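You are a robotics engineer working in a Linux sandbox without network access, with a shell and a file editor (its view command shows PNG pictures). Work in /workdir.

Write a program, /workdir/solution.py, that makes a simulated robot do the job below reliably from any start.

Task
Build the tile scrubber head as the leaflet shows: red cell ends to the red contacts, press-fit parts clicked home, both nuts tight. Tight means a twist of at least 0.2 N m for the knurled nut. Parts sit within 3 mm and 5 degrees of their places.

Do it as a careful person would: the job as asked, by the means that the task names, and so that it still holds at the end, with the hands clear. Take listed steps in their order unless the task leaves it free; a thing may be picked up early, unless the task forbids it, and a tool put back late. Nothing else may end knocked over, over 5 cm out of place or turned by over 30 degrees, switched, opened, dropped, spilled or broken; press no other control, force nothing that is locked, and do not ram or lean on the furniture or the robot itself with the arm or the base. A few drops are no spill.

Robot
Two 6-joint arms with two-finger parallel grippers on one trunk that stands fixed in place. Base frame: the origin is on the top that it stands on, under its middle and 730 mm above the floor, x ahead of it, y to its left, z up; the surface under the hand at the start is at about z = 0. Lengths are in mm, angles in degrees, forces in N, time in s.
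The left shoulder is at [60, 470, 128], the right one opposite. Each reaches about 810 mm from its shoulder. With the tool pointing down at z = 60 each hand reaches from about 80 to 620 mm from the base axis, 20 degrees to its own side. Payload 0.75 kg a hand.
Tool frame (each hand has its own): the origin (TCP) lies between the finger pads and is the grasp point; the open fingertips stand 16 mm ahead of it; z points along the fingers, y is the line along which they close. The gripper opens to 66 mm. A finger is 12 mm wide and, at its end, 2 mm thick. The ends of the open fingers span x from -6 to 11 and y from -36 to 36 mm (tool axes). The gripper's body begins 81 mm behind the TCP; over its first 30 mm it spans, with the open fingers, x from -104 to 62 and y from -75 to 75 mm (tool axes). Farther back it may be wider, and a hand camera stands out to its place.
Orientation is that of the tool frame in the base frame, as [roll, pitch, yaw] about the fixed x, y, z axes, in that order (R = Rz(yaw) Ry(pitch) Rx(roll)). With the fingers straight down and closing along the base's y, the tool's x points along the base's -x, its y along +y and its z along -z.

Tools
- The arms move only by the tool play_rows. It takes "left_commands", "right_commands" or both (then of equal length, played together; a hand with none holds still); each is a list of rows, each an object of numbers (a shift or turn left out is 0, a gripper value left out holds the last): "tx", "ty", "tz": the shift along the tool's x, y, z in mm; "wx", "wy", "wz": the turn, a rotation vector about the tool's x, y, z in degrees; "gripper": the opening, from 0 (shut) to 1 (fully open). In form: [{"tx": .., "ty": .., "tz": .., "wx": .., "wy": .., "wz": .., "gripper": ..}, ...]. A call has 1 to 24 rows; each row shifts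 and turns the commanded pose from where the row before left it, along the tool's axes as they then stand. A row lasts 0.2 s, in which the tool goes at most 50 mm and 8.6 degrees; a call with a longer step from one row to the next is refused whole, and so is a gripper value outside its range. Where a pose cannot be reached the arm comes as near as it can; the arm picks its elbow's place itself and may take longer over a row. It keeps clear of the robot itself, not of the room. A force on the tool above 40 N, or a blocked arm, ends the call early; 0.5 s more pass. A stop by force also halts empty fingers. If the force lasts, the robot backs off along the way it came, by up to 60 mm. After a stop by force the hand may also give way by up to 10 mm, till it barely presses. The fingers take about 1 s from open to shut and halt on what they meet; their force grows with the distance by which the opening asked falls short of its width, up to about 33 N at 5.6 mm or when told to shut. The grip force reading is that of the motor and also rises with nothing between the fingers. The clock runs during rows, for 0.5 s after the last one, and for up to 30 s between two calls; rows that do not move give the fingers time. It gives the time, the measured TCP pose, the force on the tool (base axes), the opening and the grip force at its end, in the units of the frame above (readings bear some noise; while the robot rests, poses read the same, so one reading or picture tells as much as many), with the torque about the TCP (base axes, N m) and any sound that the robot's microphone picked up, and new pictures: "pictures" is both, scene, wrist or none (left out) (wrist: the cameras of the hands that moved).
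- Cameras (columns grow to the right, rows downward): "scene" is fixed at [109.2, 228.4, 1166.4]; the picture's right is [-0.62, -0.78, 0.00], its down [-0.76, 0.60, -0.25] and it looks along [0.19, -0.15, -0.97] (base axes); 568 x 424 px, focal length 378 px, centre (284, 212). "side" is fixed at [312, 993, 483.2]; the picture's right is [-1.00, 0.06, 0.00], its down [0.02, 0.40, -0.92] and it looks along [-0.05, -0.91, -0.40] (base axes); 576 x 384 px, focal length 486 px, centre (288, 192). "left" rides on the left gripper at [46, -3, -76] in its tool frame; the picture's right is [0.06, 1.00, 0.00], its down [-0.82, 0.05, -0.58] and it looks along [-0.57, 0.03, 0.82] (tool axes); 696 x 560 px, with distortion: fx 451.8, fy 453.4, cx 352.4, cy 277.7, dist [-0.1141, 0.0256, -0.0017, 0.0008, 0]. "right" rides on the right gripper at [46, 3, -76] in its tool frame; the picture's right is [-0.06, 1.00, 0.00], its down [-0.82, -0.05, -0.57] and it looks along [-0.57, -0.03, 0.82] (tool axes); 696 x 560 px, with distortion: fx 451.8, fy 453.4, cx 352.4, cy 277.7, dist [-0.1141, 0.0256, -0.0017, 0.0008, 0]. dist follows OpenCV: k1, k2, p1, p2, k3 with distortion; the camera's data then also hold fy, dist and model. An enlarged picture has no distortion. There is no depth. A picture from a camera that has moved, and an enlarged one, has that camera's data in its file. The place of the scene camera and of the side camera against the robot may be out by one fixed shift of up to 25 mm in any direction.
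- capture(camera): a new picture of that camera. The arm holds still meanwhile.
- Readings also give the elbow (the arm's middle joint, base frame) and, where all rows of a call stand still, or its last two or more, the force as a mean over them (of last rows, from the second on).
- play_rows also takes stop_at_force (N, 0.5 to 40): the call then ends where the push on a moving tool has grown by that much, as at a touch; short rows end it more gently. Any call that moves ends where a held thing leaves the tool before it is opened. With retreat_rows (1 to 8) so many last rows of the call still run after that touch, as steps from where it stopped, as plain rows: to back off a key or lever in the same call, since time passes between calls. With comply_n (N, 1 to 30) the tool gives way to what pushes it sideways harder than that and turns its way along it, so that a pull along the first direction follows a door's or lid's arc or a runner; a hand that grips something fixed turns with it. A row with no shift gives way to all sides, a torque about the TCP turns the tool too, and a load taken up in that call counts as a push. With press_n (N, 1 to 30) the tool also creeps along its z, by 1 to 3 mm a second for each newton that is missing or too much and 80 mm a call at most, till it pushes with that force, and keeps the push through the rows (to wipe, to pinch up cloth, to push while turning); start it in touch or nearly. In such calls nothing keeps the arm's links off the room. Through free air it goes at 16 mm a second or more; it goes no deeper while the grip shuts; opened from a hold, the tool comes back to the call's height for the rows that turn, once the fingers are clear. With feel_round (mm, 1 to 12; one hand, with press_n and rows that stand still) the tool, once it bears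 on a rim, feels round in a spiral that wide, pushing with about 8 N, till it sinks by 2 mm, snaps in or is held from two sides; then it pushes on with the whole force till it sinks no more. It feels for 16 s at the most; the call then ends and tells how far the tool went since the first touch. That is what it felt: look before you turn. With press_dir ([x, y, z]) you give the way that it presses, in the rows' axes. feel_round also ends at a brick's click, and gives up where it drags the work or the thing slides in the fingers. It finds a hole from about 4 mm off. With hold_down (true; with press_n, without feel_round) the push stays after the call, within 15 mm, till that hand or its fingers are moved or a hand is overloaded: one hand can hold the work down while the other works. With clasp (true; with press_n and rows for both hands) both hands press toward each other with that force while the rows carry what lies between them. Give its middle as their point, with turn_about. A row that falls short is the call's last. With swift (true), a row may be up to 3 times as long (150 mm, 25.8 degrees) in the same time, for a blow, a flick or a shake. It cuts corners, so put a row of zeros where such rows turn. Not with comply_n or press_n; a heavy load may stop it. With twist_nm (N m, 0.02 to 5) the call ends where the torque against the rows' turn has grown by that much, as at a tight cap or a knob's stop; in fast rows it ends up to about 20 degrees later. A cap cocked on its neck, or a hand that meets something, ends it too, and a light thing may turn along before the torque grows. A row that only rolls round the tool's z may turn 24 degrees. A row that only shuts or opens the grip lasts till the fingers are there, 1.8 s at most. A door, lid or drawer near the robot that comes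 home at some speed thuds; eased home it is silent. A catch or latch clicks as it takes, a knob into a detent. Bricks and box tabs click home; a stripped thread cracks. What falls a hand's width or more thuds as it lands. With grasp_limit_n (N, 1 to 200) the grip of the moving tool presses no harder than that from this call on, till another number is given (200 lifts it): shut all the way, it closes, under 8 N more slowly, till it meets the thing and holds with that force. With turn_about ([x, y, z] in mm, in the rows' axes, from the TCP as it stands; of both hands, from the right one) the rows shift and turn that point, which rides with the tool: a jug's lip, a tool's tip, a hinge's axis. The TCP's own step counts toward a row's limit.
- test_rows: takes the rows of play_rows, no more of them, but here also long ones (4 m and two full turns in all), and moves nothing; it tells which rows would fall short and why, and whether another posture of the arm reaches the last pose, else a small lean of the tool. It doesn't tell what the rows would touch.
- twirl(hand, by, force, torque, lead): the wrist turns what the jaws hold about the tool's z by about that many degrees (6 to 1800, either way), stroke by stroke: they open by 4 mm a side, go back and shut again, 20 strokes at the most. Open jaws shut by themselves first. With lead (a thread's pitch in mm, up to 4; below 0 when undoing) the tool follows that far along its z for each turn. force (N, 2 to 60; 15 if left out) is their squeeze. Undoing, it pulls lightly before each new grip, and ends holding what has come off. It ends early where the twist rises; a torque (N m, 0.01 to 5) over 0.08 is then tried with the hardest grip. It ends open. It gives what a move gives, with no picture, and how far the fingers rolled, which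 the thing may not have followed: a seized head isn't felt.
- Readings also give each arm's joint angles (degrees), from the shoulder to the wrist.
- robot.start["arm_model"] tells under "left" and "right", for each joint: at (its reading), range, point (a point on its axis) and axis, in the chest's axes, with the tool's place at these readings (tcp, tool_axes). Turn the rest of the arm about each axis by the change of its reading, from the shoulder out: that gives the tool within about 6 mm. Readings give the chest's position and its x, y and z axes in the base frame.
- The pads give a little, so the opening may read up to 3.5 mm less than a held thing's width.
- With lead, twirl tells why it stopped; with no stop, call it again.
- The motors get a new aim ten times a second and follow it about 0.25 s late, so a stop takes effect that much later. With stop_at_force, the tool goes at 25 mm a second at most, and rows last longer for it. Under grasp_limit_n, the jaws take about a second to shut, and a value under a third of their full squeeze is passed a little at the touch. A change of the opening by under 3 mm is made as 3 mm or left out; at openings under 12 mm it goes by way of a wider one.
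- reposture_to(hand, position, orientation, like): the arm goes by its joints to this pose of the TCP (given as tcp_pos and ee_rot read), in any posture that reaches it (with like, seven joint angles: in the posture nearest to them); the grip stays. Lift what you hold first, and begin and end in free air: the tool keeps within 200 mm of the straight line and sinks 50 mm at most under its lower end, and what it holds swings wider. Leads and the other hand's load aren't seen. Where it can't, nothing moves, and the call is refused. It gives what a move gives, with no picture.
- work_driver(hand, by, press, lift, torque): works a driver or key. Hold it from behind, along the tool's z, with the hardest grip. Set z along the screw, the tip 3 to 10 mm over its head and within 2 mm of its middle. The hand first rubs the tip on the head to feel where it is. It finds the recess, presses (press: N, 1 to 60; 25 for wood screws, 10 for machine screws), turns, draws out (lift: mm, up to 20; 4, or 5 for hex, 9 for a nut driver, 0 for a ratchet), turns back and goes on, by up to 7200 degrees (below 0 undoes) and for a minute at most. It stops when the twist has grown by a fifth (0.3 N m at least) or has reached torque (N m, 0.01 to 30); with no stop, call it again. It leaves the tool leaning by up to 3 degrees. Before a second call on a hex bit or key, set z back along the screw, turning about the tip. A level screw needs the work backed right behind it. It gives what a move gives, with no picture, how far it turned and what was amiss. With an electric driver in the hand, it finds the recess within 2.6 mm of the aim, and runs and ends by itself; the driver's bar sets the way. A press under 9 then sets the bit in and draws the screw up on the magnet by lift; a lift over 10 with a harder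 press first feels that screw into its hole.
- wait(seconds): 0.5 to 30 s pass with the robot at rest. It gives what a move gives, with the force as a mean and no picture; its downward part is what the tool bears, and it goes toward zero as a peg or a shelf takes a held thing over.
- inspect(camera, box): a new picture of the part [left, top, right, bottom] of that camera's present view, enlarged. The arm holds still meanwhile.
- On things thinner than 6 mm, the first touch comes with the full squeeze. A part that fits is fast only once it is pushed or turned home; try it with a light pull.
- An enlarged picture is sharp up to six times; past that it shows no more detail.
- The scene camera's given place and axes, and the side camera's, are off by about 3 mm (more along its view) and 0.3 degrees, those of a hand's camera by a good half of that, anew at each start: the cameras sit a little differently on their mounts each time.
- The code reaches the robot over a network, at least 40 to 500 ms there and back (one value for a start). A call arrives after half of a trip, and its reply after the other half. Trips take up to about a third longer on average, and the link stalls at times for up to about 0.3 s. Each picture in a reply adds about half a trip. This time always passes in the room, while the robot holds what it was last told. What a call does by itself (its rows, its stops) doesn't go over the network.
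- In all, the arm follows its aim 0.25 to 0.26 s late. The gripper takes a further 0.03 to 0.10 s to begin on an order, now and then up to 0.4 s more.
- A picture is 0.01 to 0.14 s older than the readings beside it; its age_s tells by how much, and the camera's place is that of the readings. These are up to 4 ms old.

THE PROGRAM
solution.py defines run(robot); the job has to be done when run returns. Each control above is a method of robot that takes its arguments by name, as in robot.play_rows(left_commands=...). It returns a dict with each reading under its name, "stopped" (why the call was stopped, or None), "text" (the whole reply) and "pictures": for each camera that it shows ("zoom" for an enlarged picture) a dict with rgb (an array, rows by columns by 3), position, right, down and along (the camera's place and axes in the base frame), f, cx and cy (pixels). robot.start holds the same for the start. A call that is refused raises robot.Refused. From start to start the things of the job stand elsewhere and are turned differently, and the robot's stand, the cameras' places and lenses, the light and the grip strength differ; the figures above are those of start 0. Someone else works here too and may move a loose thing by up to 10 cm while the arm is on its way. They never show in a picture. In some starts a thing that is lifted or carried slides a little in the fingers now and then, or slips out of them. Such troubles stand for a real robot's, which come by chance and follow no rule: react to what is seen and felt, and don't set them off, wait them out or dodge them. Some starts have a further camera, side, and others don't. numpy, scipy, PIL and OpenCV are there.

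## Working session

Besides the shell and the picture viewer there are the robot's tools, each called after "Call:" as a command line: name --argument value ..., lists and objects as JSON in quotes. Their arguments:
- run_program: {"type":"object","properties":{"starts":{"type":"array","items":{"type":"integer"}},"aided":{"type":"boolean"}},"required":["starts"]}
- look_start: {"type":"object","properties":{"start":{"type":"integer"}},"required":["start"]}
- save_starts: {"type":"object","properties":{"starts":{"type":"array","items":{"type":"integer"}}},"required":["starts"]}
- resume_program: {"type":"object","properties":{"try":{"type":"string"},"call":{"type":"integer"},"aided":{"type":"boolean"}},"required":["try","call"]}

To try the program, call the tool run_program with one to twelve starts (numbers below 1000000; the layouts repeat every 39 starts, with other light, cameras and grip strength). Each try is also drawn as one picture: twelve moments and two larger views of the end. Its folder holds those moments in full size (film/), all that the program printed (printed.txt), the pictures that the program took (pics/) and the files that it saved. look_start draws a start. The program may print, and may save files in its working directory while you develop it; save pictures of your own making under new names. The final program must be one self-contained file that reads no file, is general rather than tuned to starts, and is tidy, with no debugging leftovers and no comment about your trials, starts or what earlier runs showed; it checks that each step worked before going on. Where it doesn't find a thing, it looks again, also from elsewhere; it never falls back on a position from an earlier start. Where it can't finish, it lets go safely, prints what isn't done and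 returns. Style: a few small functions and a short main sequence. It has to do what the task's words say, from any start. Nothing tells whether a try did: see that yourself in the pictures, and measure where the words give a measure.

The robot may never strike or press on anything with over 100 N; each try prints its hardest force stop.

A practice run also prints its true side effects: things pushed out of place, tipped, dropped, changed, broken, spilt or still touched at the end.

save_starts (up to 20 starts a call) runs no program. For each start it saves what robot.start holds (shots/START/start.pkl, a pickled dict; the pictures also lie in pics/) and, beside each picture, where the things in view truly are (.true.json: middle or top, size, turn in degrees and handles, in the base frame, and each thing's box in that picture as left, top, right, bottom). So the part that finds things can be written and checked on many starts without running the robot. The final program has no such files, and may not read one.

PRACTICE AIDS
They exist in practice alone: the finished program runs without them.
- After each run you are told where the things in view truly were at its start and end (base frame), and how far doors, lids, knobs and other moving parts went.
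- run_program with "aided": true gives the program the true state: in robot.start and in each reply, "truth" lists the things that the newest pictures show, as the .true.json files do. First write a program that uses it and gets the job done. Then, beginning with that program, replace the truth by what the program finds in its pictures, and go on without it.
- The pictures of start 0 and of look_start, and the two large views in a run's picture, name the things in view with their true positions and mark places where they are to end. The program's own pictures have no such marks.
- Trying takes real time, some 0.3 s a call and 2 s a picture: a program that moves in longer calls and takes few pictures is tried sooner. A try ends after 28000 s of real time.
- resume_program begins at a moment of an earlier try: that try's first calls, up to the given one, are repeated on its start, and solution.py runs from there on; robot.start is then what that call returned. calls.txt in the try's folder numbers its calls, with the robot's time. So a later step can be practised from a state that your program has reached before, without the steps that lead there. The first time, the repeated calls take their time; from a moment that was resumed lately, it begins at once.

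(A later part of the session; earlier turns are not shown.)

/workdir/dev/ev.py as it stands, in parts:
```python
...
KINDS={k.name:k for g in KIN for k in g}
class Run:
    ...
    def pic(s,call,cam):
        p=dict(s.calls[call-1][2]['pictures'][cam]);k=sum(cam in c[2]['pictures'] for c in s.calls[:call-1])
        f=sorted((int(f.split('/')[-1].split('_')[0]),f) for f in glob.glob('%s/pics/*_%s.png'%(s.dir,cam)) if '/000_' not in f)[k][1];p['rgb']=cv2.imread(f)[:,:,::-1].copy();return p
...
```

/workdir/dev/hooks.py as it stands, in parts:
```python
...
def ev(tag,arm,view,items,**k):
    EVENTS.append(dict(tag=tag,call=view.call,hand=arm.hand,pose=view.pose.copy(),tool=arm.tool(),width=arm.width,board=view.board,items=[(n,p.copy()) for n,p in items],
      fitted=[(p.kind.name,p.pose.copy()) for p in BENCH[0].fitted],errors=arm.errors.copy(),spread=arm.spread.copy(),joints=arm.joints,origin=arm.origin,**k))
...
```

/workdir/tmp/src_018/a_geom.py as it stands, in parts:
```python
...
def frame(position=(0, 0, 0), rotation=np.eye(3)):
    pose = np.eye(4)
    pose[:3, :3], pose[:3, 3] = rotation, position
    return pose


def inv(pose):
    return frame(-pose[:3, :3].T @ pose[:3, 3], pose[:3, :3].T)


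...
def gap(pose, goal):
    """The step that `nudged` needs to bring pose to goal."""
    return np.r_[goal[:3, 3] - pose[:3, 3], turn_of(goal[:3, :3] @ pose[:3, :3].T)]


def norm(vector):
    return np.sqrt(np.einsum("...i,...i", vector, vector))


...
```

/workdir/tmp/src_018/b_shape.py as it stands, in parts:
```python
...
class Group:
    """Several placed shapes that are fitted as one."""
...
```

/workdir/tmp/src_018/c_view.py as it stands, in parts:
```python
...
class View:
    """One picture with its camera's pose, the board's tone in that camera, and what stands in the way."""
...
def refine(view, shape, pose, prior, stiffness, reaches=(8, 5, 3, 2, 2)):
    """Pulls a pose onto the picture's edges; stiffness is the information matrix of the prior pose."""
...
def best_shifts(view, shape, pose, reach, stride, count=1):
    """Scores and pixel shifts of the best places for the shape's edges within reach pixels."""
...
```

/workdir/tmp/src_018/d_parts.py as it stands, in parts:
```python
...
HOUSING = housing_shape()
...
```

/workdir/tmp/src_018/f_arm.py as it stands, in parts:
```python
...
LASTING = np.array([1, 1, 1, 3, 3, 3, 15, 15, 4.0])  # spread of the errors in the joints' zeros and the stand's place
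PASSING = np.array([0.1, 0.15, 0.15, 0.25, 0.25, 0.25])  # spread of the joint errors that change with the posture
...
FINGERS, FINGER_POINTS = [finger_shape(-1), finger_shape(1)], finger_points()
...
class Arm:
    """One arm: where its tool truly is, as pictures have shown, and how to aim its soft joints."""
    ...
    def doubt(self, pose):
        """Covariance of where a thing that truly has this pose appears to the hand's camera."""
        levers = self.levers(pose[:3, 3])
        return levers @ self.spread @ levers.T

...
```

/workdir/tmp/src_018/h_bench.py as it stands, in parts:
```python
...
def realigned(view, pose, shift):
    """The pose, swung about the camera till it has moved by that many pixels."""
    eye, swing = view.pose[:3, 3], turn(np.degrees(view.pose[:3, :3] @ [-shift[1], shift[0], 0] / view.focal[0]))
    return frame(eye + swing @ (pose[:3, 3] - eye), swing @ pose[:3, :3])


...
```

```bash
cd /workdir; cat src/c_view.py; cat dev/hooks.py | head -150; cat tmp/t15.py
```

```text
# ---------------------------------------------------------------- pictures and model fits

TONES = np.array([[0.33, 0.33, 0.33], [1.3, -1.3, 0.0], [0.55, 0.55, -1.1]], np.float32)
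PALETTE = {  # lightness, redness and yellowness, against the board's
    "board": [(0, 0, 0), (-0.6, 0.02, 0.05), (-0.3, 0.2, 0.05)],
    "table": [(0.1, -0.1, -0.21), (-0.25, -0.09, -0.18), (-0.7, -0.07, -0.14)],
    "grey": [(0.1, -0.24, -0.42), (-0.1, -0.24, -0.42)],
    "dark": [(-0.35, -0.22, -0.39), (-0.7, -0.22, -0.39), (-1.2, -0.17, -0.3)],
    "white": [(0.15, -0.18, -0.3), (0.45, -0.19, -0.31), (0.5, -0.23, -0.4)],
    "yellow": [(0, 0.05, 0.55), (-0.1, 0.03, 1.0), (-0.7, 0.08, 0.55), (0.4, -0.05, 0.45)],
    "orange": [(-0.2, 0.54, 0.74), (-0.5, 0.62, 1.1), (0.1, 0.38, 0.4)],
    "red": [(-0.42, 1.09, 0.24), (0, 0.6, -0.05)],
    "green": [(-0.45, -1.1, -0.24), (-0.1, -0.8, -0.25)],
    "blue": [(-0.1, -0.65, -1.05), (0.3, -0.4, -0.75)],
    "teal": [(-0.2, -1.03, -0.76), (-0.8, -0.85, -0.6)],
}
TONE_STEP, TONE_CELLS = np.array([0.08, 0.025, 0.025], np.float32), (41, 121, 121)


@functools.cache
def colour_table():
    """The index of the nearest palette colour for each cell of tones."""
    names = np.array([index for index, tones in enumerate(PALETTE.values()) for _ in tones], np.uint8)
    cells, weights = np.moveaxis(np.indices(TONE_CELLS, np.int8), 0, -1), np.array([0.3, 1, 1])
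    tree = cKDTree(np.vstack(list(PALETTE.values())) * weights)
    return np.array([names[tree.query((layer - np.floor_divide(TONE_CELLS, 2)) * TONE_STEP * weights)[1]] for layer in cells])


class View:
    """One picture with its camera's pose, the board's tone in that camera, and what stands in the way."""

    def __init__(self, picture, pose=None, screens=(), board=None):
        self.rgb, self.screens, self.board = picture["rgb"], list(screens), board
        self.pose = camera_pose(picture) if pose is None else pose
        self.focal = np.array([picture["f"], picture.get("fy", picture["f"])])
        self.centre = np.array([picture["cx"], picture["cy"]]) - 0.5
        self.distortion = np.array(picture.get("dist", np.zeros(5)), float)
        self.size = np.array(self.rgb.shape[1::-1])
        self.tones = np.log(cv2.GaussianBlur(self.rgb.astype(np.float32), (0, 0), 0.9) + 14) @ TONES.T
        self.slopes = [cv2.Sobel(self.tones, cv2.CV_32F, x, 1 - x, scale=1 / 8) for x in (1, 0)]
        self.grain = float(np.median(norm(self.slopes[0][::4, ::4])))

    def move(self, correction):
        """Moves the camera, and the screens that ride with it."""
        self.pose = correction @ self.pose
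        self.screens = [(shape, correction @ pose, margin) for shape, pose, margin in self.screens]

    def blurred(self, stride, low, high):
        """The slopes between two corners, spread so far that a search with this stride misses no edge."""
        window = slice(low[1], high[1]), slice(low[0], high[0])
        return [cv2.GaussianBlur(slope[window], (0, 0), stride / 2) * math.sqrt(1 + stride / 2) for slope in self.slopes]

    def coarse(self):
        return cv2.resize(self.tones, self.size // 6, interpolation=cv2.INTER_AREA)

    def tones_at(self, points):
        x, y = np.moveaxis(np.clip(self.pixels(points).round(), 0, self.size - 1).astype(int), -1, 0)
        return self.tones[y, x]

    def commonest_tone(self, points):
        """The commonest warm tone at these points."""
        tones = self.tones_at(points[self.shows(points)])
        kin = (norm((tones[:, None] - tones)[..., 1:]) < 0.05) & (tones[:, 2] > 0.15)
        return np.median(tones[kin[kin.sum(axis=1).argmax()]], axis=0)

    def colours(self):
        """Each pixel's index in the palette."""
        return colour_table()[tuple(np.uint8(np.clip((self.tones[..., k] - self.board[k]) / TONE_STEP[k] + count / 2, 0, count - 1))
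                                    for k, count in enumerate(TONE_CELLS))]

    def sharp(self):
        """1 where a pixel lies on a clear edge."""
        return np.float32(np.hypot(*(norm(slope) for slope in self.slopes)) > 0.02 + 3 * self.grain)

    def likeness(self, colours):
        """Each pixel's value in a table of colours, -1 for other colours and 0 where the view is blocked."""
        return np.array([colours.get(name, -1) for name in PALETTE], np.float32)[self.colours] * ~self.covered(self.screens)

    def covered(self, pieces):
        """The pixels that these placed shapes take up."""
        mask = np.zeros(self.rgb.shape[:2], np.uint8)
        for shape, pose, *_ in pieces:
            for solid in shape.solids:
                fill(mask, self.pixels(apply(pose, solid)), 1)
        return mask > 0

    def colour_at(self, points, name):
        """How many more of these points are seen in this colour than in others."""
        x, y = self.pixels(points[self.shows(points)]).round().astype(int).T
        return np.where(self.colours[y, x] == list(PALETTE).index(name), 1, -1).sum()

    def pixels(self, points):
        local = apply(inv(self.pose), points)
        flat = local[..., :2] / np.maximum(local[..., 2:], 5.0)
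        x, y = flat[..., 0], flat[..., 1]
        k1, k2, p1, p2, _ = self.distortion
        square = np.minimum(x * x + y * y, 2.0)
        skew = np.stack([2 * p1 * x * y + p2 * (square + 2 * x * x), p1 * (square + 2 * y * y) + 2 * p2 * x * y], -1)
        return (flat * (1 + k1 * square + k2 * square ** 2)[..., None] + skew) * self.focal + self.centre

    def on_plane(self, pixels, z):
        """Where the rays through these pixels meet the level plane at height z."""
        flat = cv2.undistortPoints(((np.reshape(pixels, (-1, 1, 2)) - self.centre) / self.focal), np.eye(3), self.distortion)
        rays = np.c_[flat[:, 0], np.ones(len(flat))] @ self.pose[:3, :3].T
        return self.pose[:3, 3] + rays * ((z - self.pose[2, 3]) / np.minimum(rays[:, 2], -0.05))[:, None]

    def scale_at(self, point):
        """Pixels for one millimetre at this point."""
        return self.focal[0] / max((point - self.pose[:3, 3]) @ self.pose[:3, 2], 20.0)

    def shows(self, points, border=4):
        pixels = self.pixels(points)
        inside = ((pixels > border) & (pixels < self.size - 1 - border)).all(axis=1)
        for shape, pose, margin in self.screens:
            back = inv(pose)
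            inside[inside] = ~shape.hides(apply(back, self.pose[:3, 3]), apply(back, points[inside]), margin)
        return inside

    def visible_edges(self, shape, pose):
        """Indices, and point, tangent and weight, of the shape's edge samples that the camera sees."""
        eye = apply(inv(pose), self.pose[:3, 3])
        edges = shape.candidates(eye)
        endwise = np.abs((unit(eye - edges[:, :3]) * edges[:, 3:6]).sum(1)) > 0.94
        index = np.flatnonzero((edges[:, 6] > 0) & ~endwise)
        index = index[self.shows(apply(pose, edges[index, :3]))]
        index = index[~shape.hides(eye, edges[index, :3])]
        return index, edges[index]

    def trace(self, edges, pose):
        """World points, pixels and picture normals of edge samples."""
        points = apply(pose, edges[:, :3])
        pixels = self.pixels(points)
        along = unit(self.pixels(points + 0.2 * edges[:, 3:6] @ pose[:3, :3].T) - pixels)
        return points, pixels, along[:, ::-1] * [1, -1]

    def strength(self, pixels, normals, slopes=None):
        """From 0 to 1, how clear an edge with these normals lies at these pixels (samples x offsets)."""
        grid = pixels.astype(np.float32)
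        gx, gy = (cv2.remap(s, grid, None, cv2.INTER_LINEAR) for s in slopes or self.slopes)
        nx, ny = normals[:, 0, None, None].astype(np.float32), normals[:, 1, None, None].astype(np.float32)
        across, along = norm(gx * nx + gy * ny), norm(gx * ny - gy * nx)
        clear = np.maximum(across - 0.9 * along - 0.5 * self.grain, 0)
        return clear / (clear + 0.02 + self.grain)

    def match(self, pixels, normals, reach):
        """Offset along each normal to the best edge within reach, and that edge's strength."""
        offsets = np.arange(-math.ceil(reach) - 1, math.ceil(reach) + 1.1, 0.5 if reach < 6 else 1.0)
        profile = self.strength(pixels[:, None] + offsets[:, None] * normals[:, None], normals)
        before, middle, after = profile[:, :-2], profile[:, 1:-1], profile[:, 2:]
        peaks = middle * ((middle >= before) & (middle > after))
        best = np.argmax(peaks * np.exp(-0.5 * (offsets[1:-1] / (0.6 * reach)) ** 2), axis=1)
        before, middle, after, peak = (a[np.arange(len(best)), best] for a in (before, middle, after, peaks))
        vertex = np.clip(0.5 * (before - after) / np.minimum(before - 2 * middle + after, -1e-6), -0.5, 0.5)
        return offsets[1:-1][best] + vertex * (offsets[1] - offsets[0]), peak

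    def pull(self, points, normals, pivot):
        """How far each edge sample moves along its normal for each unit of a `nudged` step about pivot."""
        pixels = self.pixels(points)
        shift = np.stack([((self.pixels(points + 0.1 * axis) - pixels) * normals).sum(1) * 10 for axis in np.eye(3)], 1)
        return np.c_[shift, np.radians(np.cross(points - pivot, shift))]


def fill(canvas, pixels, value):
    cv2.fillConvexPoly(canvas, cv2.convexHull((pixels * 8).astype(np.int32)), value, shift=3)


def camera_pose(picture):
    axes = np.column_stack([picture["right"], picture["down"], picture["along"]])
    return frame(picture["position"], Rotation.from_matrix(axes).as_matrix())


class Fit:
    """A shape's pose in a picture, the share and the length (mm) of its edges that agree, and their information matrix."""

    def __init__(self, pose, score=0.0, evidence=-1e3, information=np.zeros((6, 6))):
        self.pose, self.score, self.evidence, self.information = pose, score, evidence, information


def refine(view, shape, pose, prior, stiffness, reaches=(8, 5, 3, 2, 2)):
    """Pulls a pose onto the picture's edges; stiffness is the information matrix of the prior pose."""
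    for reach in reaches:
        _, edges = view.visible_edges(shape, pose)
        if len(edges) < 12:
            return Fit(pose)
        points, pixels, normals = view.trace(edges, pose)
        offsets, strength = view.match(pixels, normals, reach)
        pull, step, off = view.pull(points, normals, pose[:3, 3]), np.zeros(6), gap(prior, pose)
        for width in (0.6 * reach, 0.4 * reach, 0.3 * reach):
            weight = edges[:, 6] * strength / (1 + ((offsets - pull @ step) / width) ** 2) ** 2
            information = (pull.T * weight) @ pull / max(1.0, 0.15 * reach ** 2)
            drive = (pull.T * weight) @ offsets / max(1.0, 0.15 * reach ** 2)
            step = np.linalg.solve(information + stiffness, drive - stiffness @ off)
        pose = nudged(pose, step)
    agreement = strength * np.exp(-0.5 * ((offsets - pull @ step) / 1.2) ** 2)
    cell = max(2.0, shape.spacing * view.scale_at(pose[:3, 3]))
    _, index, crowd = np.unique((pixels // cell) @ [1, 4096], return_inverse=True, return_counts=True)
    evidence = ((agreement - 0.25) / crowd[index]).sum() * cell / view.scale_at(pose[:3, 3])
    return Fit(pose, float(np.average(agreement, weights=edges[:, 6])), evidence, information)


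def firmness(shift, angle):
    """Information matrix for these standard deviations, in mm and degrees."""
    return np.diag(1 / np.r_[np.broadcast_to(shift, 3), np.broadcast_to(angle, 3)].astype(float) ** 2)


def best_shifts(view, shape, pose, reach, stride, count=1):
    """Scores and pixel shifts of the best places for the shape's edges within reach pixels."""
    _, edges = view.visible_edges(shape, pose)
    if len(edges) < 12:
        return []
    edges = edges[::max(1, len(edges) // 150)]
    _, pixels, normals = view.trace(edges, pose)
    steps = np.arange(-(reach // stride), reach // stride + 1) * stride
    shifts = np.stack(np.meshgrid(steps, steps), -1).reshape(-1, 2)
    low, high = (pixels.min(axis=0) - reach - 5).clip(0).astype(int), (pixels.max(axis=0) + reach + 6).astype(int)
    scores = edges[:, 6] @ view.strength((pixels - low)[:, None] + shifts, normals, view.blurred(stride, low, high)) / edges[:, 6].sum()
    table = scores.reshape(len(steps), -1).astype(np.float32)
    peaks = np.flatnonzero(table == cv2.dilate(table, np.ones((3, 3))))
    return [(scores[i], shifts[i]) for i in peaks[np.argsort(-scores[peaks])][:count]]

# ======== development hooks
import pickle,time,traceback
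np.set_printoptions(precision=1,suppress=True,linewidth=200)
WALL=[];CALLS=[];EVENTS=[];LINES=[];NOW=[0.0];BENCH=[None];SCENES=[]
def say(*a): LINES.append('%4d %6.1f '%(len(CALLS),NOW[0])+' '.join(str(x) for x in a))
class Rec:
    def __init__(s,r): s.r=r;s.start=r.start;s.Refused=r.Refused
    def __getattr__(s,name):
        def call(**k):
            try: r=getattr(s.r,name)(**k)
            except s.Refused as e: say('REFUSED',name,str(e)[:300]);raise
            NOW[0]=r.get('time',NOW[0]);WALL.append(time.time())
            rec={a:b for a,b in r.items() if a!='pictures'};rec['pictures']={c:{a:b for a,b in p.items() if a!='rgb'} for c,p in (r.get('pictures') or {}).items()}
            CALLS.append((name,k,rec))
            if r.get('stopped'): say('STOPPED',r['stopped'][:90])
            if 'out of reach' in r['text']: say('REACH')
            if r.get('heard'): say('HEARD',r['heard'])
            return r
        return call
def wrap(owner,name,after=None,before=None):
    f=owner[name] if isinstance(owner,dict) else getattr(owner,name)
    def g(*a,**k):
        c=before(*a,**k) if before else None
        try: r=f(*a,**k)
        except Exception as e:
            if not getattr(e,'said',0):
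                say('SETBACK in',name,str(e)[:90]);e.said=1
                if not isinstance(e,Setback): say('ERROR',traceback.format_exc()[-900:])
            raise
        if after: after(r,c,*a,**k)
        return r
    if isinstance(owner,dict): owner[name]=g
    else: setattr(owner,name,g)
G=globals();LASTFIT=[None];LASTVIEW=[None]
def ev(tag,arm,view,items,**k):
    EVENTS.append(dict(tag=tag,call=view.call,hand=arm.hand,pose=view.pose.copy(),tool=arm.tool(),width=arm.width,board=view.board,items=[(n,p.copy()) for n,p in items],
      fitted=[(p.kind.name,p.pose.copy()) for p in BENCH[0].fitted],errors=arm.errors.copy(),spread=arm.spread.copy(),joints=arm.joints,origin=arm.origin,**k))
def _hv(v,c,b,a): v.call=len(CALLS);LASTVIEW[0]=v
wrap(Bench,'hand_view',_hv)
def _sv(v,c,b,points):
    cv2.imwrite('scene_%d.png'%len(CALLS),v.rgb[:,:,::-1]);SCENES.append(dict(call=len(CALLS),f=v.focal[0],cx=v.centre[0]+.5,cy=v.centre[1]+.5,pose=v.pose.copy(),board=v.board))
wrap(Bench,'scene_view',_sv)
wrap(Arm,'learn',lambda r,c,a,fit,*x:LASTFIT.__setitem__(0,fit))
def _reg(r,c,b,a,v,w=None): say('  register',r,'s%.2f e%.0f'%(LASTFIT[0].score,LASTFIT[0].evidence) if r else '',gap(c,a.tool()));ev('register',a,v,[],ok=r,prior=c,load=a.load and (a.load.kind.name,a.tool()@a.hold))
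wrap(Bench,'register',_reg,lambda b,a,v,w=None:a.tool())
FITS=[];REFS=[]
for n in ('track','recognise'): wrap(G,n,lambda r,c,*a,**k:FITS.append(r))
wrap(G,'polish',lambda r,c,*a,**k:REFS.append(r))
REF=[];wrap(G,'refine',lambda r,c,*a,**k:(REF.append(r),REF.__delitem__(slice(0,-4))))
def _watch(r,c,b,a):
    f=max(REF[-3:],key=lambda f:f.evidence);say('  watch s%.2f e%.0f'%(f.score,f.evidence),gap(c,a.tool()@a.hold));SCENES[-1].update(prior=c,fit=f.pose,tool=a.tool())
wrap(Bench,'watch',_watch,lambda b,a:a.tool()@a.hold)
def _sight(r,c,b,a,p,thorough):
    f=max(FITS,key=lambda f:f.merit+(f.score>SEEN));say('  sight',p.kind.name,r,'T' if thorough else '','m%.2f s%.2f'%(f.merit,f.score),'tilt %.0f'%tilt_of(p.pose),p.middle,'moved',p.middle-apply(c[0],p.kind.middle),'turned %.0f'%(tilt_of(p.pose)-tilt_of(c[0])),'arm',gap(c[1],a.tool()))
    ev('sight',a,LASTVIEW[0],[(p.kind.name,p.pose)],ok=r,prior=c[0],thorough=thorough,loose=[(q.kind.name,q.pose.copy()) for q in b.loose if q is not p])
wrap(Bench,'sight',_sight,lambda b,a,p,thorough:(p.pose.copy(),a.tool(),FITS.clear()))
def _hold(f,c,a,v,*x):
    P=a.tool()@a.hold;say('  hold s%.2f e%.0f'%(f.score,f.evidence),'slid',gap(c,a.hold),'at',P[:3,3],'ax',P[:2,2]*57.3,'F',np.array(a.reply.get(a.hand+'_contact_force')),'w%.1f'%a.width)
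    ev('hold',a,v,[(a.load.kind.name,P)],prior=a.tool()@c,score=f.score)
wrap(G,'check_hold',_hold,lambda a,*x:a.hold.copy())
wrap(G,'check_way_round',lambda r,c,a,v:len(a.load.kind.rests)>1 and say('  flipped e%.0f'%REFS[-1].evidence,'FLIP' if c[:3,2]@a.hold[:3,2]<0 else ''),lambda a,v:a.hold.copy())
wrap(G,'approach',lambda r,c,b,p,route:say(' grip',r[0].hand,'w%.0f tooltilt %.0f'%(r[2],180-tilt_of(r[1])),'q',r[0].solve(r[1]).round()))
wrap(Route,'place',lambda r,c,route,a:say(' place','SEAT' if r[1] else 'STAGE tilt %.0f'%tilt_of(r[0]),'tooltilt %.0f'%(180-tilt_of(r[0]@inv(a.hold))),'q',a.solve(r[0]@inv(a.hold)).round()))
wrap(Arm,'stroke',lambda r,c,a,goal,point=(0,0,TIP),*x,**k:say('  stroke from',c,'to',apply(a.tool()-goal,point),gap(goal,a.tool())[3:]),lambda a,goal,point=(0,0,TIP),*x,**k:apply(a.tool()-goal,point))
wrap(Arm,'dip',lambda r,c,a,depth,push,*x,**k:say('  dip %.1f push %d'%(depth,push),'went',a.tool()[:3,3]-c,'F',np.array(a.reply.get(a.hand+'_contact_force'))),lambda a,*x,**k:a.tool()[:3,3])
wrap(Arm,'let_go',lambda r,c,a,o,rise:say('  let go',o and round(o),'w%.1f'%a.width))
wrap(Arm,'roll',lambda r,c,a,angle,*x,**k:say('  roll %.0f'%angle,'J6 %.1f'%a.joints[5],'tip',apply(a.tool(),(0,0,TIP)),'w%.1f'%a.width,'M %.2f'%a.twist,'F',a.reply.get(a.hand+'_contact_force'),a.reply.get(a.hand+'_finger_force')))
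wrap(G,'wiggle',lambda r,c,*x:say('  wiggle'))
wrap(G,'line_up',lambda r,c,*x:say(' lined up h %.1f'%r))
wrap(G,'measure',lambda r,c,*x:say('  off',r))
wrap(Arm,'set_fingers',lambda r,c,a,o:say('  fingers %.0f -> %.1f'%(o,a.width),'tip',apply(a.tool(),(PAD,0,TIP))))
def _seen(p,c,b,a,seat,*x):
    f=max(REFS,key=lambda f:f.evidence);say('  SEEN' if p else '  UNSEEN','s%.2f e%.0f'%(f.score,f.evidence),gap(seat.pose,matched(seat.kind,f.pose,seat.pose)));ev('seated',a,LASTVIEW[0],[(seat.kind.name,f.pose)],seat=seat.pose)
wrap(G,'seen_at',_seen,lambda *a:REFS.clear())
wrap(G,'fit_part',None,lambda b,seat:say('PART',b.seats.index(seat),seat.kind.name,'cpu %.0f'%time.process_time()))
def _survey(r,c,b):
    say('survey origin',b.origin,'missing',[k.name for g in KIN for k in b.missing(g)],'inside',[p.kind.name for p in b.loose if p.in_housing],'scene moved',c is not None and gap(np.eye(4),c@inv(b.scene_pose)))
    SCENES[-1].update(pose=b.scene_pose,loose=[(p.kind.name,p.pose.copy()) for p in b.loose],fitted=[(p.kind.name,p.pose.copy()) for p in b.fitted])
wrap(Bench,'survey',_survey,lambda b:b.scene_pose)
wrap(Bench,'overlook',lambda r,c,b,p,d:say('overlook',p,d,r.hand))
for n in ('pick','set_down','put_back','recover','enter','slide_home','tamp','insert','bring','screw_down','tighten','sight_nut','lift','withdraw'): wrap(G,n)
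wrap(G,'tamp',None,lambda b,s:say(' TAMP'));wrap(G,'housing_moved',lambda r,c,*a:say('  housing moved',r))
wrap(Bench,'calibrate');wrap(Bench,'find')
def _init(r,c,b,robot): BENCH[0]=b
wrap(Bench,'__init__',_init)
_persist=persist;START=[None]
def dump():
    open('trace.txt','w').write('\n'.join(LINES)+'\n')
def persist(bench,step,*d,**k):
    if step is fit_part and PLAN.get(START[0]) is not None and bench.seats.index(d[0]) not in PLAN[START[0]]: return True
    ok=_persist(bench,step,*d,tries=TRIES);dump()
    if not ok: say('GAVE UP')
    if not ok and step is fit_part and KEEP_GOING and bench.seats.index(d[0]) not in (8,9,10):
        return _persist(bench,lambda b:recover(b,False),tries=2)
    return ok
_run=run
def run(robot):
    key=np.r_[robot.start['left_tcp_pos'],robot.start['right_tcp_pos'],robot.start['pictures']['scene']['position']]
    START[0]=next((s for s,k in KEYS.items() if norm(key-k)<.3),None)
    try: _run(Rec(robot))
    except Exception: say(traceback.format_exc());print(traceback.format_exc()[-600:])
    finally:
        say('END cpu %.0f wall %.0f'%(time.process_time(),WALL[-1]-WALL[0]),[a.lags.round(2).tolist() for a in BENCH[0].arms]);dump()
        pickle.dump(dict(wall=WALL,calls=CALLS,events=EVENTS,scenes=SCENES,truth=robot.start.get('truth'),mounts={a.hand:a.mount for a in BENCH[0].arms}),open('log.pkl','wb'))
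__name__='x'
exec(open('/workdir/dev/ev.py').read())
def world(name,call):
    R=Run(name);e=[e for e in R.events if e['tag']=='sight' and e['call']<=call][-1]
    b=Bench.__new__(Bench);b.arms=[];b.origin=e['origin'];b.loose=[Part(KINDS[n],p) for n,p in e['loose']];b.seats=leaflet_steps([-1,-1])
    for s,(n,p) in zip(b.seats,e['fitted']): s.part=Part(KINDS[n],p)
    b.leaflet=LEAFLET,np.eye(4)
    for h in SIDE:
        a=Arm.__new__(Arm);a.hand=h;a.side=SIDE[h];ee=[x for x in R.events if x['hand']==h and x['call']<=call][-1];a.errors=ee['errors'];a.origin=e['origin'];a.joints=ee['joints'];a.mount=R.mounts[h];a.load=None;a.width=66;b.arms.append(a)
    part=Part(KINDS[e['items'][0][0]],e['items'][0][1]);b.loose.append(part)
    return R,e,b,part
if sys.argv[0].endswith('t15.py'):
    R,e,b,part=world('018:28',150);print(part.middle,tilt_of(part.pose),b.origin)
    seat=b.seats[7];route=Route(seat,b.grounds(part),free_spot(b,part));print('spot',route.spot)
    for a in b.arms:
        c,_=route.costs(a,part.pose[None]);c=c[0];print(a.hand,'pickable',np.isfinite(c).sum(),'final',np.isfinite(route.final[a]).sum(),'onward',np.isfinite(route.onward[0][a]).sum(),'of',len(c))
    print(route.onward[1].round())
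```

```bash
cd /workdir; cat dev/ev.py; cat src/a_geom.py; cat dev/build.py
```

```text
exec(open('/workdir/dev/lib.py').read())
import json
KINDS={k.name:k for g in KIN for k in g}
class Run:
    def __init__(s,name):
        s.dir='/workdir/runs/%s_start%s'%tuple(name.split(':'));L=pickle.load(open(s.dir+'/log.pkl','rb'));s.__dict__.update(L)
    def pic(s,call,cam):
        p=dict(s.calls[call-1][2]['pictures'][cam]);k=sum(cam in c[2]['pictures'] for c in s.calls[:call-1])
        f=sorted((int(f.split('/')[-1].split('_')[0]),f) for f in glob.glob('%s/pics/*_%s.png'%(s.dir,cam)) if '/000_' not in f)[k][1];p['rgb']=cv2.imread(f)[:,:,::-1].copy();return p
    def view(s,e):
        scr=[(sh,e['tool']@frame((0,k*e['width']/2,0)),1.2) for sh,k in zip(FINGERS,(-1,1))]
        v=View(s.pic(e['call'],e['hand']),e['tool']@s.mounts[e['hand']] if e['tag']!='sight' else e['pose'],scr,e['board']);return v
    def assembly(s,e): return Group([(HOUSING,np.eye(4))]+[(KINDS[n].rough,p) for n,p in e['fitted']])
    def true_origin(s):
        c=[t for t in s.truth if t['name']=='battery cell'][0]['centre'];return np.array([round((c[0]+123-45)/50)*50+45,round((c[1]-60-5)/50)*50+5,17.])
    def true(s,e,name,near):
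        T=[t for t in s.calls[e['call']-1][2].get('truth',[]) if t['name']==name]
        if not T: return None
        t=dict(min(T,key=lambda t:norm(np.array(t['centre'])-s.true_origin()-near)));t['at']=np.array(t['centre'])-s.true_origin();return t
def crop(v,im,point,half,k):
    x,y=(v.pixels(point)*k).astype(int);h=int(half*k);im=np.pad(im,((2000,2000),(2000,2000),(0,0)));x,y=np.clip([x,y],-1000,2400)+2000
    return im[y-h:y+h,x-h:x+h].copy()
def show(specs,cols=4,size=400,tags=('sight','hold','seated'),full=False):
    ims=[]
    for spec in specs:
        name,calls=spec.rsplit(':',1);R=Run(name)
        for c in map(int,calls.split(',')):
            E=[e for e in R.events if e['call']==c and e['tag'] in tags] or [e for e in R.events if e['call']==c]
            if not E: continue
            e=E[-1];v=R.view(e);items=[(KINDS[n].shape,p) for n,p in e['items']]
            im=draw(v,items+([(R.assembly(e),np.eye(4),(0,255,0))] if e['tag']!='sight' and full else []),k=2)
            if items and not full:
                K=KINDS[e['items'][0][0]];m=apply(items[0][1],K.middle);im=crop(v,im,m,min(280,1.7*K.radius*v.scale_at(m)),2)
            im=cv2.resize(im,(size,size if not full else size*560//696),interpolation=cv2.INTER_AREA);cv2.putText(im,'%s:%d %s'%(name,c,e['tag']),(4,14),0,.5,(255,255,255));ims.append(im)
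    sheet(ims,cols)
if __name__=='__main__':
    a=[x for x in sys.argv[1:] if x!='full'];show(a,*((3,620) if 'full' in sys.argv else (5,360)),full='full' in sys.argv)
"""Builds the tile scrubber head with two soft arms, guided by model fits in the camera pictures."""
import collections
import functools
import itertools
import math
import re

import cv2
import numpy as np
from scipy.optimize import linear_sum_assignment
from scipy.spatial import ConvexHull, cKDTree
from scipy.spatial.transform import Rotation

# ---------------------------------------------------------------- poses and arm kinematics

UP = np.array([0.0, 0.0, 1.0])
SIDE = {"left": -1, "right": 1}
UPPER_ARM, ELBOW_OFFSET, FOREARM, WRIST_TO_TCP = 300.0, 60.0, 300.0, 200.0


def turn(vector):
    """Rotation matrix of a rotation vector in degrees."""
    return cv2.Rodrigues(np.radians(np.asarray(vector, float)))[0]


def turn_of(rotation):
    """Rotation vector, in degrees, of a rotation matrix."""
    return Rotation.from_matrix(rotation[:3, :3]).as_rotvec(degrees=True)


def rx(angle):
    return turn([angle, 0, 0])


def ry(angle):
    return turn([0, angle, 0])


def rz(angle):
    return turn([0, 0, angle])


def frame(position=(0, 0, 0), rotation=np.eye(3)):
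    pose = np.eye(4)
    pose[:3, :3], pose[:3, 3] = rotation, position
    return pose


def inv(pose):
    return frame(-pose[:3, :3].T @ pose[:3, 3], pose[:3, :3].T)


def apply(pose, points):
    return np.asarray(points, float) @ pose[:3, :3].T + pose[:3, 3]


def shifted(pose, shift):
    return frame(pose[:3, 3] + shift, pose[:3, :3])


def nudged(pose, step):
    """The pose after a shift and a turn about its own origin, both along the outer axes."""
    return frame(pose[:3, 3] + step[:3], turn(step[3:]) @ pose[:3, :3])


def gap(pose, goal):
    """The step that `nudged` needs to bring pose to goal."""
    return np.r_[goal[:3, 3] - pose[:3, 3], turn_of(goal[:3, :3] @ pose[:3, :3].T)]


def norm(vector):
    return np.sqrt(np.einsum("...i,...i", vector, vector))


def unit(vector):
    return vector / np.maximum(norm(vector), 1e-9)[..., None]


def tilt_of(pose):
    return math.degrees(math.acos(np.clip(pose[2, 2], -1, 1)))


def shoulder(hand):
    return np.array([60.0, -470.0 * SIDE[hand], 128.0])


def forward(hand, joints):
    """Tool pose, and a point and the direction of each joint's axis."""
    side, rotation, point = SIDE[hand], np.eye(3), shoulder(hand)
    spin, bend = np.array([0.0, 0.0, side]), np.array([0.0, 1.0, 0.0])
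    links = [(spin, (0, 0, 0)), (bend, (ELBOW_OFFSET, 0, UPPER_ARM)), (bend, (0, 0, FOREARM)),
             (spin, (0, 0, 0)), (bend, (0, 0, 0)), (spin, (0, 0, WRIST_TO_TCP))]
    points, axes = [], []
    for angle, (axis, link) in zip(joints, links):
        points.append(point)
        axes.append(rotation @ axis)
        rotation = rotation @ turn(axis * angle)
        point = point + rotation @ link
    return frame(point, rotation), np.array(points), np.array(axes)


def jacobian(hand, joints, point):
    """Shift (mm) and turn (degrees) of a point that rides with the tool, for one degree of each joint."""
    _, points, axes = forward(hand, joints)
    return np.vstack([np.radians(np.cross(axes, point - points)).T, axes.T])


def inverse(hand, poses):
    """Joint angles for tool poses, with the elbow up and the wrist bent down; out of reach, the arm is nearly stretched."""
    side = SIDE[hand]
    x, y, z = np.moveaxis(poses[..., :3, 3] - WRIST_TO_TCP * poses[..., :3, 2] - shoulder(hand), -1, 0)
    upper, crank = math.hypot(UPPER_ARM, ELBOW_OFFSET), math.atan2(ELBOW_OFFSET, UPPER_ARM)
    cosine = (x * x + y * y + z * z - upper ** 2 - FOREARM ** 2) / (2 * upper * FOREARM)
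    bend, heading = np.arccos(np.clip(cosine, -0.99, 0.99)), np.arctan2(y, x)
    lean = np.arctan2(np.hypot(x, y), z) - np.arctan2(FOREARM * np.sin(bend), upper + FOREARM * np.cos(bend)) - crank
    pitch = lean + bend + crank
    across = np.stack([-np.sin(heading), np.cos(heading), 0 * heading], -1)
    along = np.stack([np.cos(heading) * np.sin(pitch), np.sin(heading) * np.sin(pitch), np.cos(pitch)], -1)
    wrist = np.stack([np.cross(across, along), across, along], -2) @ poses[..., :3, :3]
    return np.degrees(np.stack([
        side * heading, lean, bend + crank, side * np.arctan2(wrist[..., 1, 2], wrist[..., 0, 2]),
        np.arccos(np.clip(wrist[..., 2, 2], -1, 1)), side * np.arctan2(wrist[..., 2, 1], -wrist[..., 2, 0])], -1))
"""build.py [final] | build.py "{start:[seat indices]}" [extra.py]"""
import glob,sys,pickle,numpy as np
parts=[open(f).read().strip('\n') for f in sorted(glob.glob('/workdir/src/[a-z]_*.py'))]
s='\n\n\n'.join(parts)+'\n'
if sys.argv[1]!='final':
    keys={}
    for f in glob.glob('/workdir/shots/*/start.pkl'):
        r=pickle.load(open(f,'rb'));keys[int(f.split('/')[-2])]=[float(x) for x in np.r_[r['left_tcp_pos'],r['right_tcp_pos'],r['pictures']['scene']['position']]]
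    plan=eval(sys.argv[1])
    s+='\nKEYS=%r\nPLAN=%r\nKEEP_GOING=%r;TRIES=%d\n'%({k:v for k,v in keys.items() if k in plan},plan,bool(plan),4 if plan else 8)+open('/workdir/dev/hooks.py').read()
    for f in sys.argv[2:]: s+='\n'+open(f).read()
compile(s,'solution.py','exec');open('/workdir/solution.py','w').write(s);print(len(s.splitlines()),'lines')
```

```bash
cd /workdir; cat dev/lib.py | head -60; sed -n '/PART 0/,/PART 1 /p' runs/018_start21/trace.txt | head -70 | cut -c1-220
```

```text
import glob,pickle,sys,time
for f in sorted(glob.glob('/workdir/src/[a-y]_*.py')): exec(compile(open(f).read(),f,'exec'))
np.set_printoptions(precision=2,suppress=True,linewidth=200)
def rpose(r,h): return frame(r[h+'_tcp_pos'],Rotation.from_euler('xyz',r[h+'_ee_rot'],degrees=True).as_matrix())
def draw(view,items,k=1,gamma=.65,im=None):
    if im is None: im=(255*(view.rgb[:,:,::-1]/255.)**gamma).astype(np.uint8); im=cv2.resize(im,None,fx=k,fy=k,interpolation=cv2.INTER_CUBIC)
    for it in items:
        shape,pose=it[:2];col=it[2] if len(it)>2 else (255,0,255)
        _,e=view.visible_edges(shape,pose)
        for p in view.pixels(apply(pose,e[:,:3])): cv2.circle(im,tuple(((p+.5)*k*16-8).astype(int)),14,col,-1,cv2.LINE_AA,4)
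    return im
def sheet(ims,cols,name='/workdir/tmp/a.png',size=None):
    if size is None: size=ims[0].shape[1::-1]
    ims=[cv2.resize(i,size,interpolation=cv2.INTER_AREA) for i in ims]
    while len(ims)%cols: ims.append(ims[0]*0)
    cv2.imwrite(name,np.vstack([np.hstack(ims[i:i+cols]) for i in range(0,len(ims),cols)]))
  22   75.9 PART 0 fuse cpu 29
  24   84.7   sight fuse True T m1.63 s0.66 tilt 90 [-25.8 158.9   7.1] moved [2.  2.7 0.2] turned 0 arm [ 0.1  0.7 -3.   0.3 -0.1 -0.1]
  24   84.7  grip left w26 tooltilt 30 q [  31.   23.  102.   37.   60. -108.]
  25   87.8   sight fuse True  m1.51 s0.63 tilt 90 [-24.8 159.    7.1] moved [ 1.   0.1 -0. ] turned 0 arm [ 0.6 -0.7 -1.4 -0.3 -0.2 -0.1]
  26   89.1   fingers 36 -> 36.0 tip [-26.3 154.3  14.9]
  28   91.2   fingers 0 -> 24.9 tip [-26.6 156.9   4.1]
  29   93.5   let go None w24.9
  29   93.5   hold s0.60 e49 slid [-2.  -0.5  2.5  0.4 -1.4  0.2] at [-38.5 164.5  26.6] ax [ 49.2 -29.4] F [-1.1  0.7 -8.9] w24.9
  29   93.5   flipped e-3 
  29   93.5  place STAGE tilt 90 tooltilt 28 q [ 71.  49.  56.  26.  57. -58.]
  30   98.2   hold s0.63 e47 slid [-0.2 -0.5  0.8  0.3  0.8  0.1] at [-222.4 -145.4    5.8] ax [ 49.5 -28.9] F [ 1.7 -1.8  4.2] w24.9
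  32  104.1   let go 39 w38.7
  34  112.8   sight fuse True T m1.65 s0.71 tilt 90 [-210.6 -153.9  -10.1] moved [ 1.4 -3.9 -0. ] turned 0 arm [ 0.4  0.1  0.2  0.1 -0.2 -0. ]
  34  112.8  grip right w20 tooltilt 45 q [  45.   21.  117.   44.   68. -135.]
  35  115.8   sight fuse True  m1.37 s0.61 tilt 90 [-210.7 -153.7  -10.1] moved [-0.1  0.2  0.1] turned 0 arm [ 0.3 -0.2 -0.4 -0.1 -0.2  0. ]
  36  117.1   fingers 30 -> 30.0 tip [-208.1 -156.4   -0.9]
  38  119.5   fingers 0 -> 18.9 tip [-205.8 -154.5  -11.7]
  39  121.9   let go None w18.9
  39  121.9   hold s0.78 e37 slid [-1.3  0.1  1.6 -0.1 -1.1 -0. ] at [-222.4 -145.7   11. ] ax [ 50.5 -27.1] F [-0.1  0.9 -9.3] w18.9
  39  121.9   flipped e5 
  39  121.9  place STAGE tilt 0 tooltilt 46 q [ 97.  16. 124. -59.  61. -44.]
  40  127.8   hold s0.81 e37 slid [ 1.3 -0.1 -1.7 -0.5  1.9  0.3] at [-214.4 -150.2   -4.1] ax [-1.9  0.1] F [-2.3  0.9  5.2] w18.9
  42  132.9   let go 33 w33.0
  43  138.4   sight fuse True T m1.59 s0.82 tilt 0 [-208.  -149.    -3.9] moved [4.  1.  0.1] turned 0 arm [-0.3  0.3 -1.8  0.1  0.   0. ]
  43  138.4  grip right w14 tooltilt 38 q [ 75.  35.  85. -12.  98. -12.]
  44  141.6   sight fuse True  m1.36 s0.83 tilt 0 [-208.3 -150.    -4.1] moved [-0.3 -1.  -0.2] turned 0 arm [ 0.1 -0.2  0.6 -0.1 -0.  -0. ]
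  45  142.9   fingers 24 -> 24.0 tip [-207.5 -150.5   12.9]
  47  145.2   fingers 0 -> 12.9 tip [-208.7 -151.8    2.1]
  48  147.7   let go None w12.9
  48  147.7   hold s0.81 e27 slid [ 0.1 -0.1 -0.1 -0.2 -0.1 -0.2] at [-207.1 -149.1    6.7] ax [-0.1 -0.3] F [-0.1  2.3 -7.4] w12.9
  48  147.7   flipped e5 
  48  147.7  place SEAT tooltilt 38 q [ 49.  51.  46.  27.  57. 129.]
  50  156.1   register True s0.58 e213 [-0.2  0.8 -1.2  0.1  0.  -0. ]
  50  156.1   hold s0.82 e28 slid [ 0.3 -0.  -0.5 -0.1  0.2 -0. ] at [44.6 81.9 46.3] ax [-0.8 -1.1] F [-15.1 -16.1  -1.2] w12.9
  50  156.1   off [0.4 3.6 9.8]
  51  158.5   stroke from [0.2 3.4 4.7] to [ 0.7 -1.8 -0.8] [-0.4 -0.3  0.1]
  51  158.5   register True s0.57 e229 [-0.3  0.   0.4  0.1 -0.   0. ]
  51  158.5   hold s0.84 e29 slid [-0.2  0.  -0.  -0.  -0.4 -0. ] at [44.8 76.6 41.1] ax [-0.6  0.4] F [2.8 3.1 3.8] w12.9
  51  158.5   off [ 0.6 -1.4  4.6]
  52  160.9   stroke from [ 0.4 -1.9 -0.5] to [-1.1 -1.7 -3.5] [-0.4  0.3  0. ]
  52  160.9   register True s0.57 e219 [-0.2 -0.1  0.1  0.1  0.   0. ]
  52  160.9   hold s0.84 e29 slid [-0.1  0.  -0.   0.  -0.2 -0. ] at [43.1 76.6 38.2] ax [0.1 0.2] F [-15.5 -17.2  -0.2] w12.9
  52  160.9   off [-0.9 -1.4  1.7]
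  53  163.3   stroke from [-1.3 -1.9 -3.4] to [-1.3 -1.8 -6.9] [-0.4  0.2  0.1]
  53  163.3   register True s0.58 e204 [ 0.3  0.1  0.1  0.1 -0.  -0. ]
  53  163.3   hold s0.86 e30 slid [ 0.  -0.  -0.  -0.   0.1 -0. ] at [43.3 76.9 34.8] ax [-0.1 -0.1] F [-12.7 -13.1  -1.7] w12.9
  53  163.3   off [-0.7 -1.2 -1.6]
  54  165.7   stroke from [-1.1 -1.6 -6.7] to [-1.2 -0.6 -5.5] [-0.1  0.  -0.3]
  54  165.7   register True s0.59 e210 [ 0.1 -0.  -0.2  0.  -0.   0. ]
  54  165.7   hold s0.85 e29 slid [-0.   0.   0.1 -0.   0.   0. ] at [43.3 77.9 35.8] ax [-0.3 -0.3] F [-15.  -17.   -1.5] w12.9
  54  165.7   off [-0.8 -0.2 -0.6]
  54  165.7  lined up h -0.6
  55  167.9   dip 7.4 push 2 went [ 0.3  0.3 -1.8] F [12.8 14.2 11.7]
  55  167.9   register True s0.59 e203 [ 0.   0.3  0.2  0.1  0.  -0. ]
  55  167.9   hold s0.85 e30 slid [ 0.   0.  -0.  -0.   0.1 -0. ] at [43.4 78.6 34.3] ax [ 0.1 -0.5] F [12.8 14.2 11.7] w12.9
  55  167.9   off [-0.5  0.4 -2.2]
  56  169.3   dip 1.0 push 9 went [-0.2 -0.2 -0. ] F [10.9 11.6 11.6]
  57  170.4   dip 1.0 push 15 went [-0.9 -1.5 -0. ] F [12.  15.3 16.8]
  58  171.5   dip 1.0 push 21 went [-1.6 -2.2 -0.1] F [18.6 20.5 23.9]
  59  173.0 STOPPED stopped in row 3 (right hand): the force on the tool passed its limit at 40 N (the reading
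  59  173.0 SETBACK in dip stopped in row 3 (right hand): the force on the tool passed its limit at 40 N (the reading
  60  174.5   dip 1.0 push 33 went [-1.6 -4.7  0. ] F [15.2 16.4 23.7]
  61  175.8 STOPPED stopped in row 3 (right hand): the force on the tool passed its limit at 40 N (the reading
  61  175.8 SETBACK in dip stopped in row 3 (right hand): the force on the tool passed its limit at 40 N (the reading
  62  178.5   let go 20 w19.8
  62  178.5   register True s0.75 e570 [ 2.6 -0.6  2.2  0.3 -0.3 -0.1]
  62  178.5   UNSEEN s0.32 e4 [ 1.3  0.2  6.3 -0.4  2.   0. ]
  62  178.5 SETBACK in insert the part did not stay in its seat
  63  182.4   let go 28 w27.9
  76  196.9 survey origin [388.4   3.8  17. ] missing [] inside ['fuse', 'pinion'] scene moved [-0.3 -0.3  0.   0.  -0.   0. ]
```

```bash
cd /workdir; cat > tmp/t16.py <<'E'
__name__='x'
exec(open('/workdir/dev/ev.py').read())
def setup(R,e):
    i=next(k for k,x in enumerate(R.events) if x is e);p=[x for x in R.events[:i] if x['hand']==e['hand']][-1]
    a=Arm.__new__(Arm);a.hand=e['hand'];a.origin=e['origin'];a.joints=e['joints'];a.mount=R.mounts[a.hand];a.width=e['width']
    kept=np.r_[np.ones(9),np.full(6,0.9*math.exp(-norm(e['joints']-p['joints'])/20))]
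    a.errors=p['errors']*kept;a.spread=p['spread']*np.outer(kept,kept)+np.diag((1-kept**2)*np.r_[LASTING,PASSING]**2)
    T=e['prior'];scr=[(sh,T@frame((0,k*e['width']/2,0)),1.2) for sh,k in zip(FINGERS,(-1,1))]
    if e['load']: scr.append((KINDS[e['load'][0]].rough,T@inv(e['tool'])@e['load'][1],2.5))
    v=View(R.pic(e['call'],e['hand']),T@a.mount,scr,e['board'])
    A=Group([(HOUSING,np.eye(4))]+[(KINDS[n].core,p) for n,p in e['fitted']])
    return a,v,A,T
def fits_of(a,v,A,reaches):
    place=np.eye(4);st=np.linalg.inv(a.doubt(place))
    f0=refine(v,A,place,place,st,(10,6,4,3,2))
    pl=[(s,realigned(v,place,sh)) for s,sh in best_shifts(v,A,place,24,4,3)]
    return st,[f0]+[refine(v,A,p,place,st,r) for r in reaches for _,p in pl]
if sys.argv[0].endswith('t16.py'):
    name,calls=sys.argv[1].rsplit(':',1);R=Run(name)
    for c in map(int,calls.split(',')):
        for e in [e for e in R.events if e['call']==c and e['tag']=='register']:
            a,v,A,T=setup(R,e);t=time.time();st,F=fits_of(a,v,A,[(16,12,8,8,5,3,2),(6,4,3,2)])
            print(c,'t%.1f'%(time.time()-t),np.sqrt(np.diag(a.doubt(np.eye(4)))))
            for f in F:
                g=gap(np.eye(4),f.pose);print('   s%.2f e%.0f pen%.0f'%(f.score,f.evidence,3*g@st@g),gap(T,inv(f.pose)@T))
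E
python3 tmp/t16.py 018:21:50,51,54,55
```

```text
50 t0.2 [1.84 1.67 2.05 0.32 0.38 0.33]
   s0.58 e213 pen5 [-0.23  0.77 -1.18  0.13  0.04 -0.02]
   s0.73 e305 pen17 [ 2.77 -1.01  1.59  0.37 -0.32 -0.2 ]
   s0.35 e60 pen28 [ 3.43 -1.74 -3.03 -0.18 -0.4  -0.61]
   s0.36 e67 pen25 [ 2.61  2.42  2.09  0.44 -0.45 -0.19]
   s0.73 e305 pen17 [ 2.77 -1.01  1.6   0.37 -0.32 -0.2 ]
   s0.36 e72 pen45 [ 2.82 -4.29  1.57 -0.25 -0.32 -0.19]
   s0.36 e71 pen29 [ 2.69  2.65  1.67  0.44 -0.43 -0.21]
51 t0.2 [0.78 0.68 0.94 0.18 0.21 0.15]
   s0.57 e229 pen3 [-0.29  0.02  0.36  0.11 -0.    0.03]
   s0.58 e220 pen26 [ 1.54 -0.74  1.4   0.25 -0.31 -0.13]
   s0.58 e227 pen3 [-0.28  0.01  0.36  0.11 -0.    0.03]
   s0.74 e330 pen83 [ 2.9  -1.45  2.55  0.19 -0.33 -0.15]
   s0.55 e201 pen13 [ 1.11 -0.33  0.89  0.18 -0.13 -0.01]
   s0.58 e227 pen3 [-0.29  0.    0.37  0.11  0.    0.03]
   s0.74 e330 pen83 [ 2.89 -1.46  2.56  0.19 -0.33 -0.15]
54 t0.2 [0.72 0.62 0.88 0.15 0.18 0.14]
   s0.59 e210 pen1 [ 0.08 -0.03 -0.18  0.04 -0.02  0.01]
   s0.75 e305 pen94 [ 3.2  -1.5   1.96  0.1  -0.4  -0.2 ]
   s0.58 e210 pen1 [ 0.08 -0.04 -0.18  0.04 -0.02  0.01]
   s0.59 e210 pen1 [ 0.08 -0.04 -0.18  0.04 -0.02  0.01]
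   s0.75 e304 pen94 [ 3.2  -1.5   1.96  0.1  -0.4  -0.2 ]
   s0.59 e210 pen1 [ 0.08 -0.03 -0.19  0.04 -0.02  0.01]
   s0.51 e168 pen3 [-0.56  0.09 -0.33 -0.01  0.08  0.06]
55 t0.1 [0.73 0.63 0.9  0.15 0.18 0.14]
   s0.59 e203 pen2 [ 0.02  0.26  0.16  0.11  0.01 -0.04]
   s0.59 e203 pen2 [ 0.03  0.26  0.16  0.1   0.01 -0.04]
   s0.75 e296 pen85 [ 3.18 -1.2   2.29  0.2  -0.36 -0.25]
   s0.59 e203 pen2 [ 0.03  0.26  0.16  0.1   0.01 -0.04]
   s0.58 e195 pen3 [ 0.31  0.22  0.23  0.11 -0.03 -0.05]
   s0.75 e296 pen85 [ 3.18 -1.19  2.28  0.2  -0.36 -0.25]
   s0.54 e173 pen31 [-1.99  0.88 -0.71 -0.02  0.3   0.14]
```

```bash
cd /workdir; cat > tmp/t17.py <<'E'
exec(open('/workdir/tmp/t16.py').read().split("if sys.argv")[0])
n=0
for s in sys.argv[1:]:
    R=Run('018:'+s)
    for e in [e for e in R.events if e['tag']=='register' and e['call']>25]:
        try: a,v,A,T=setup(R,e)
        except Exception as x: continue
        st,F=fits_of(a,v,A,[(16,12,8,8,5,3,2),(6,4,3,2)]);n+=1
        val=lambda f:f.evidence-3*gap(np.eye(4),f.pose)@st@gap(np.eye(4),f.pose)
        b=max(F,key=val);d=gap(inv(F[0].pose)@T,inv(b.pose)@T);used=gap(e['tool'],inv(b.pose)@T)
        if norm(used[:3])>1.2 and e['ok']: print(s,e['call'],e['load'] and e['load'][0],'first s%.2f e%.0f v%.0f'%(F[0].score,F[0].evidence,val(F[0])),'best#%d s%.2f e%.0f v%.0f'%(F.index(b),b.score,b.evidence,val(b)),'vs used',used[:3].round(1),flush=True)
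print(n)
E
(python3 tmp/t17.py 20 21 22 23 24 25 > tmp/o1.txt &  python3 tmp/t17.py 26 27 28 29 30 31 > tmp/o2.txt; wait); cat tmp/o1.txt tmp/o2.txt | cut -c1-150 | head -120
```

```text
Still running in the background as job /tmp/bash_jobs.1000/08016b82cbec (pid 18450).
```

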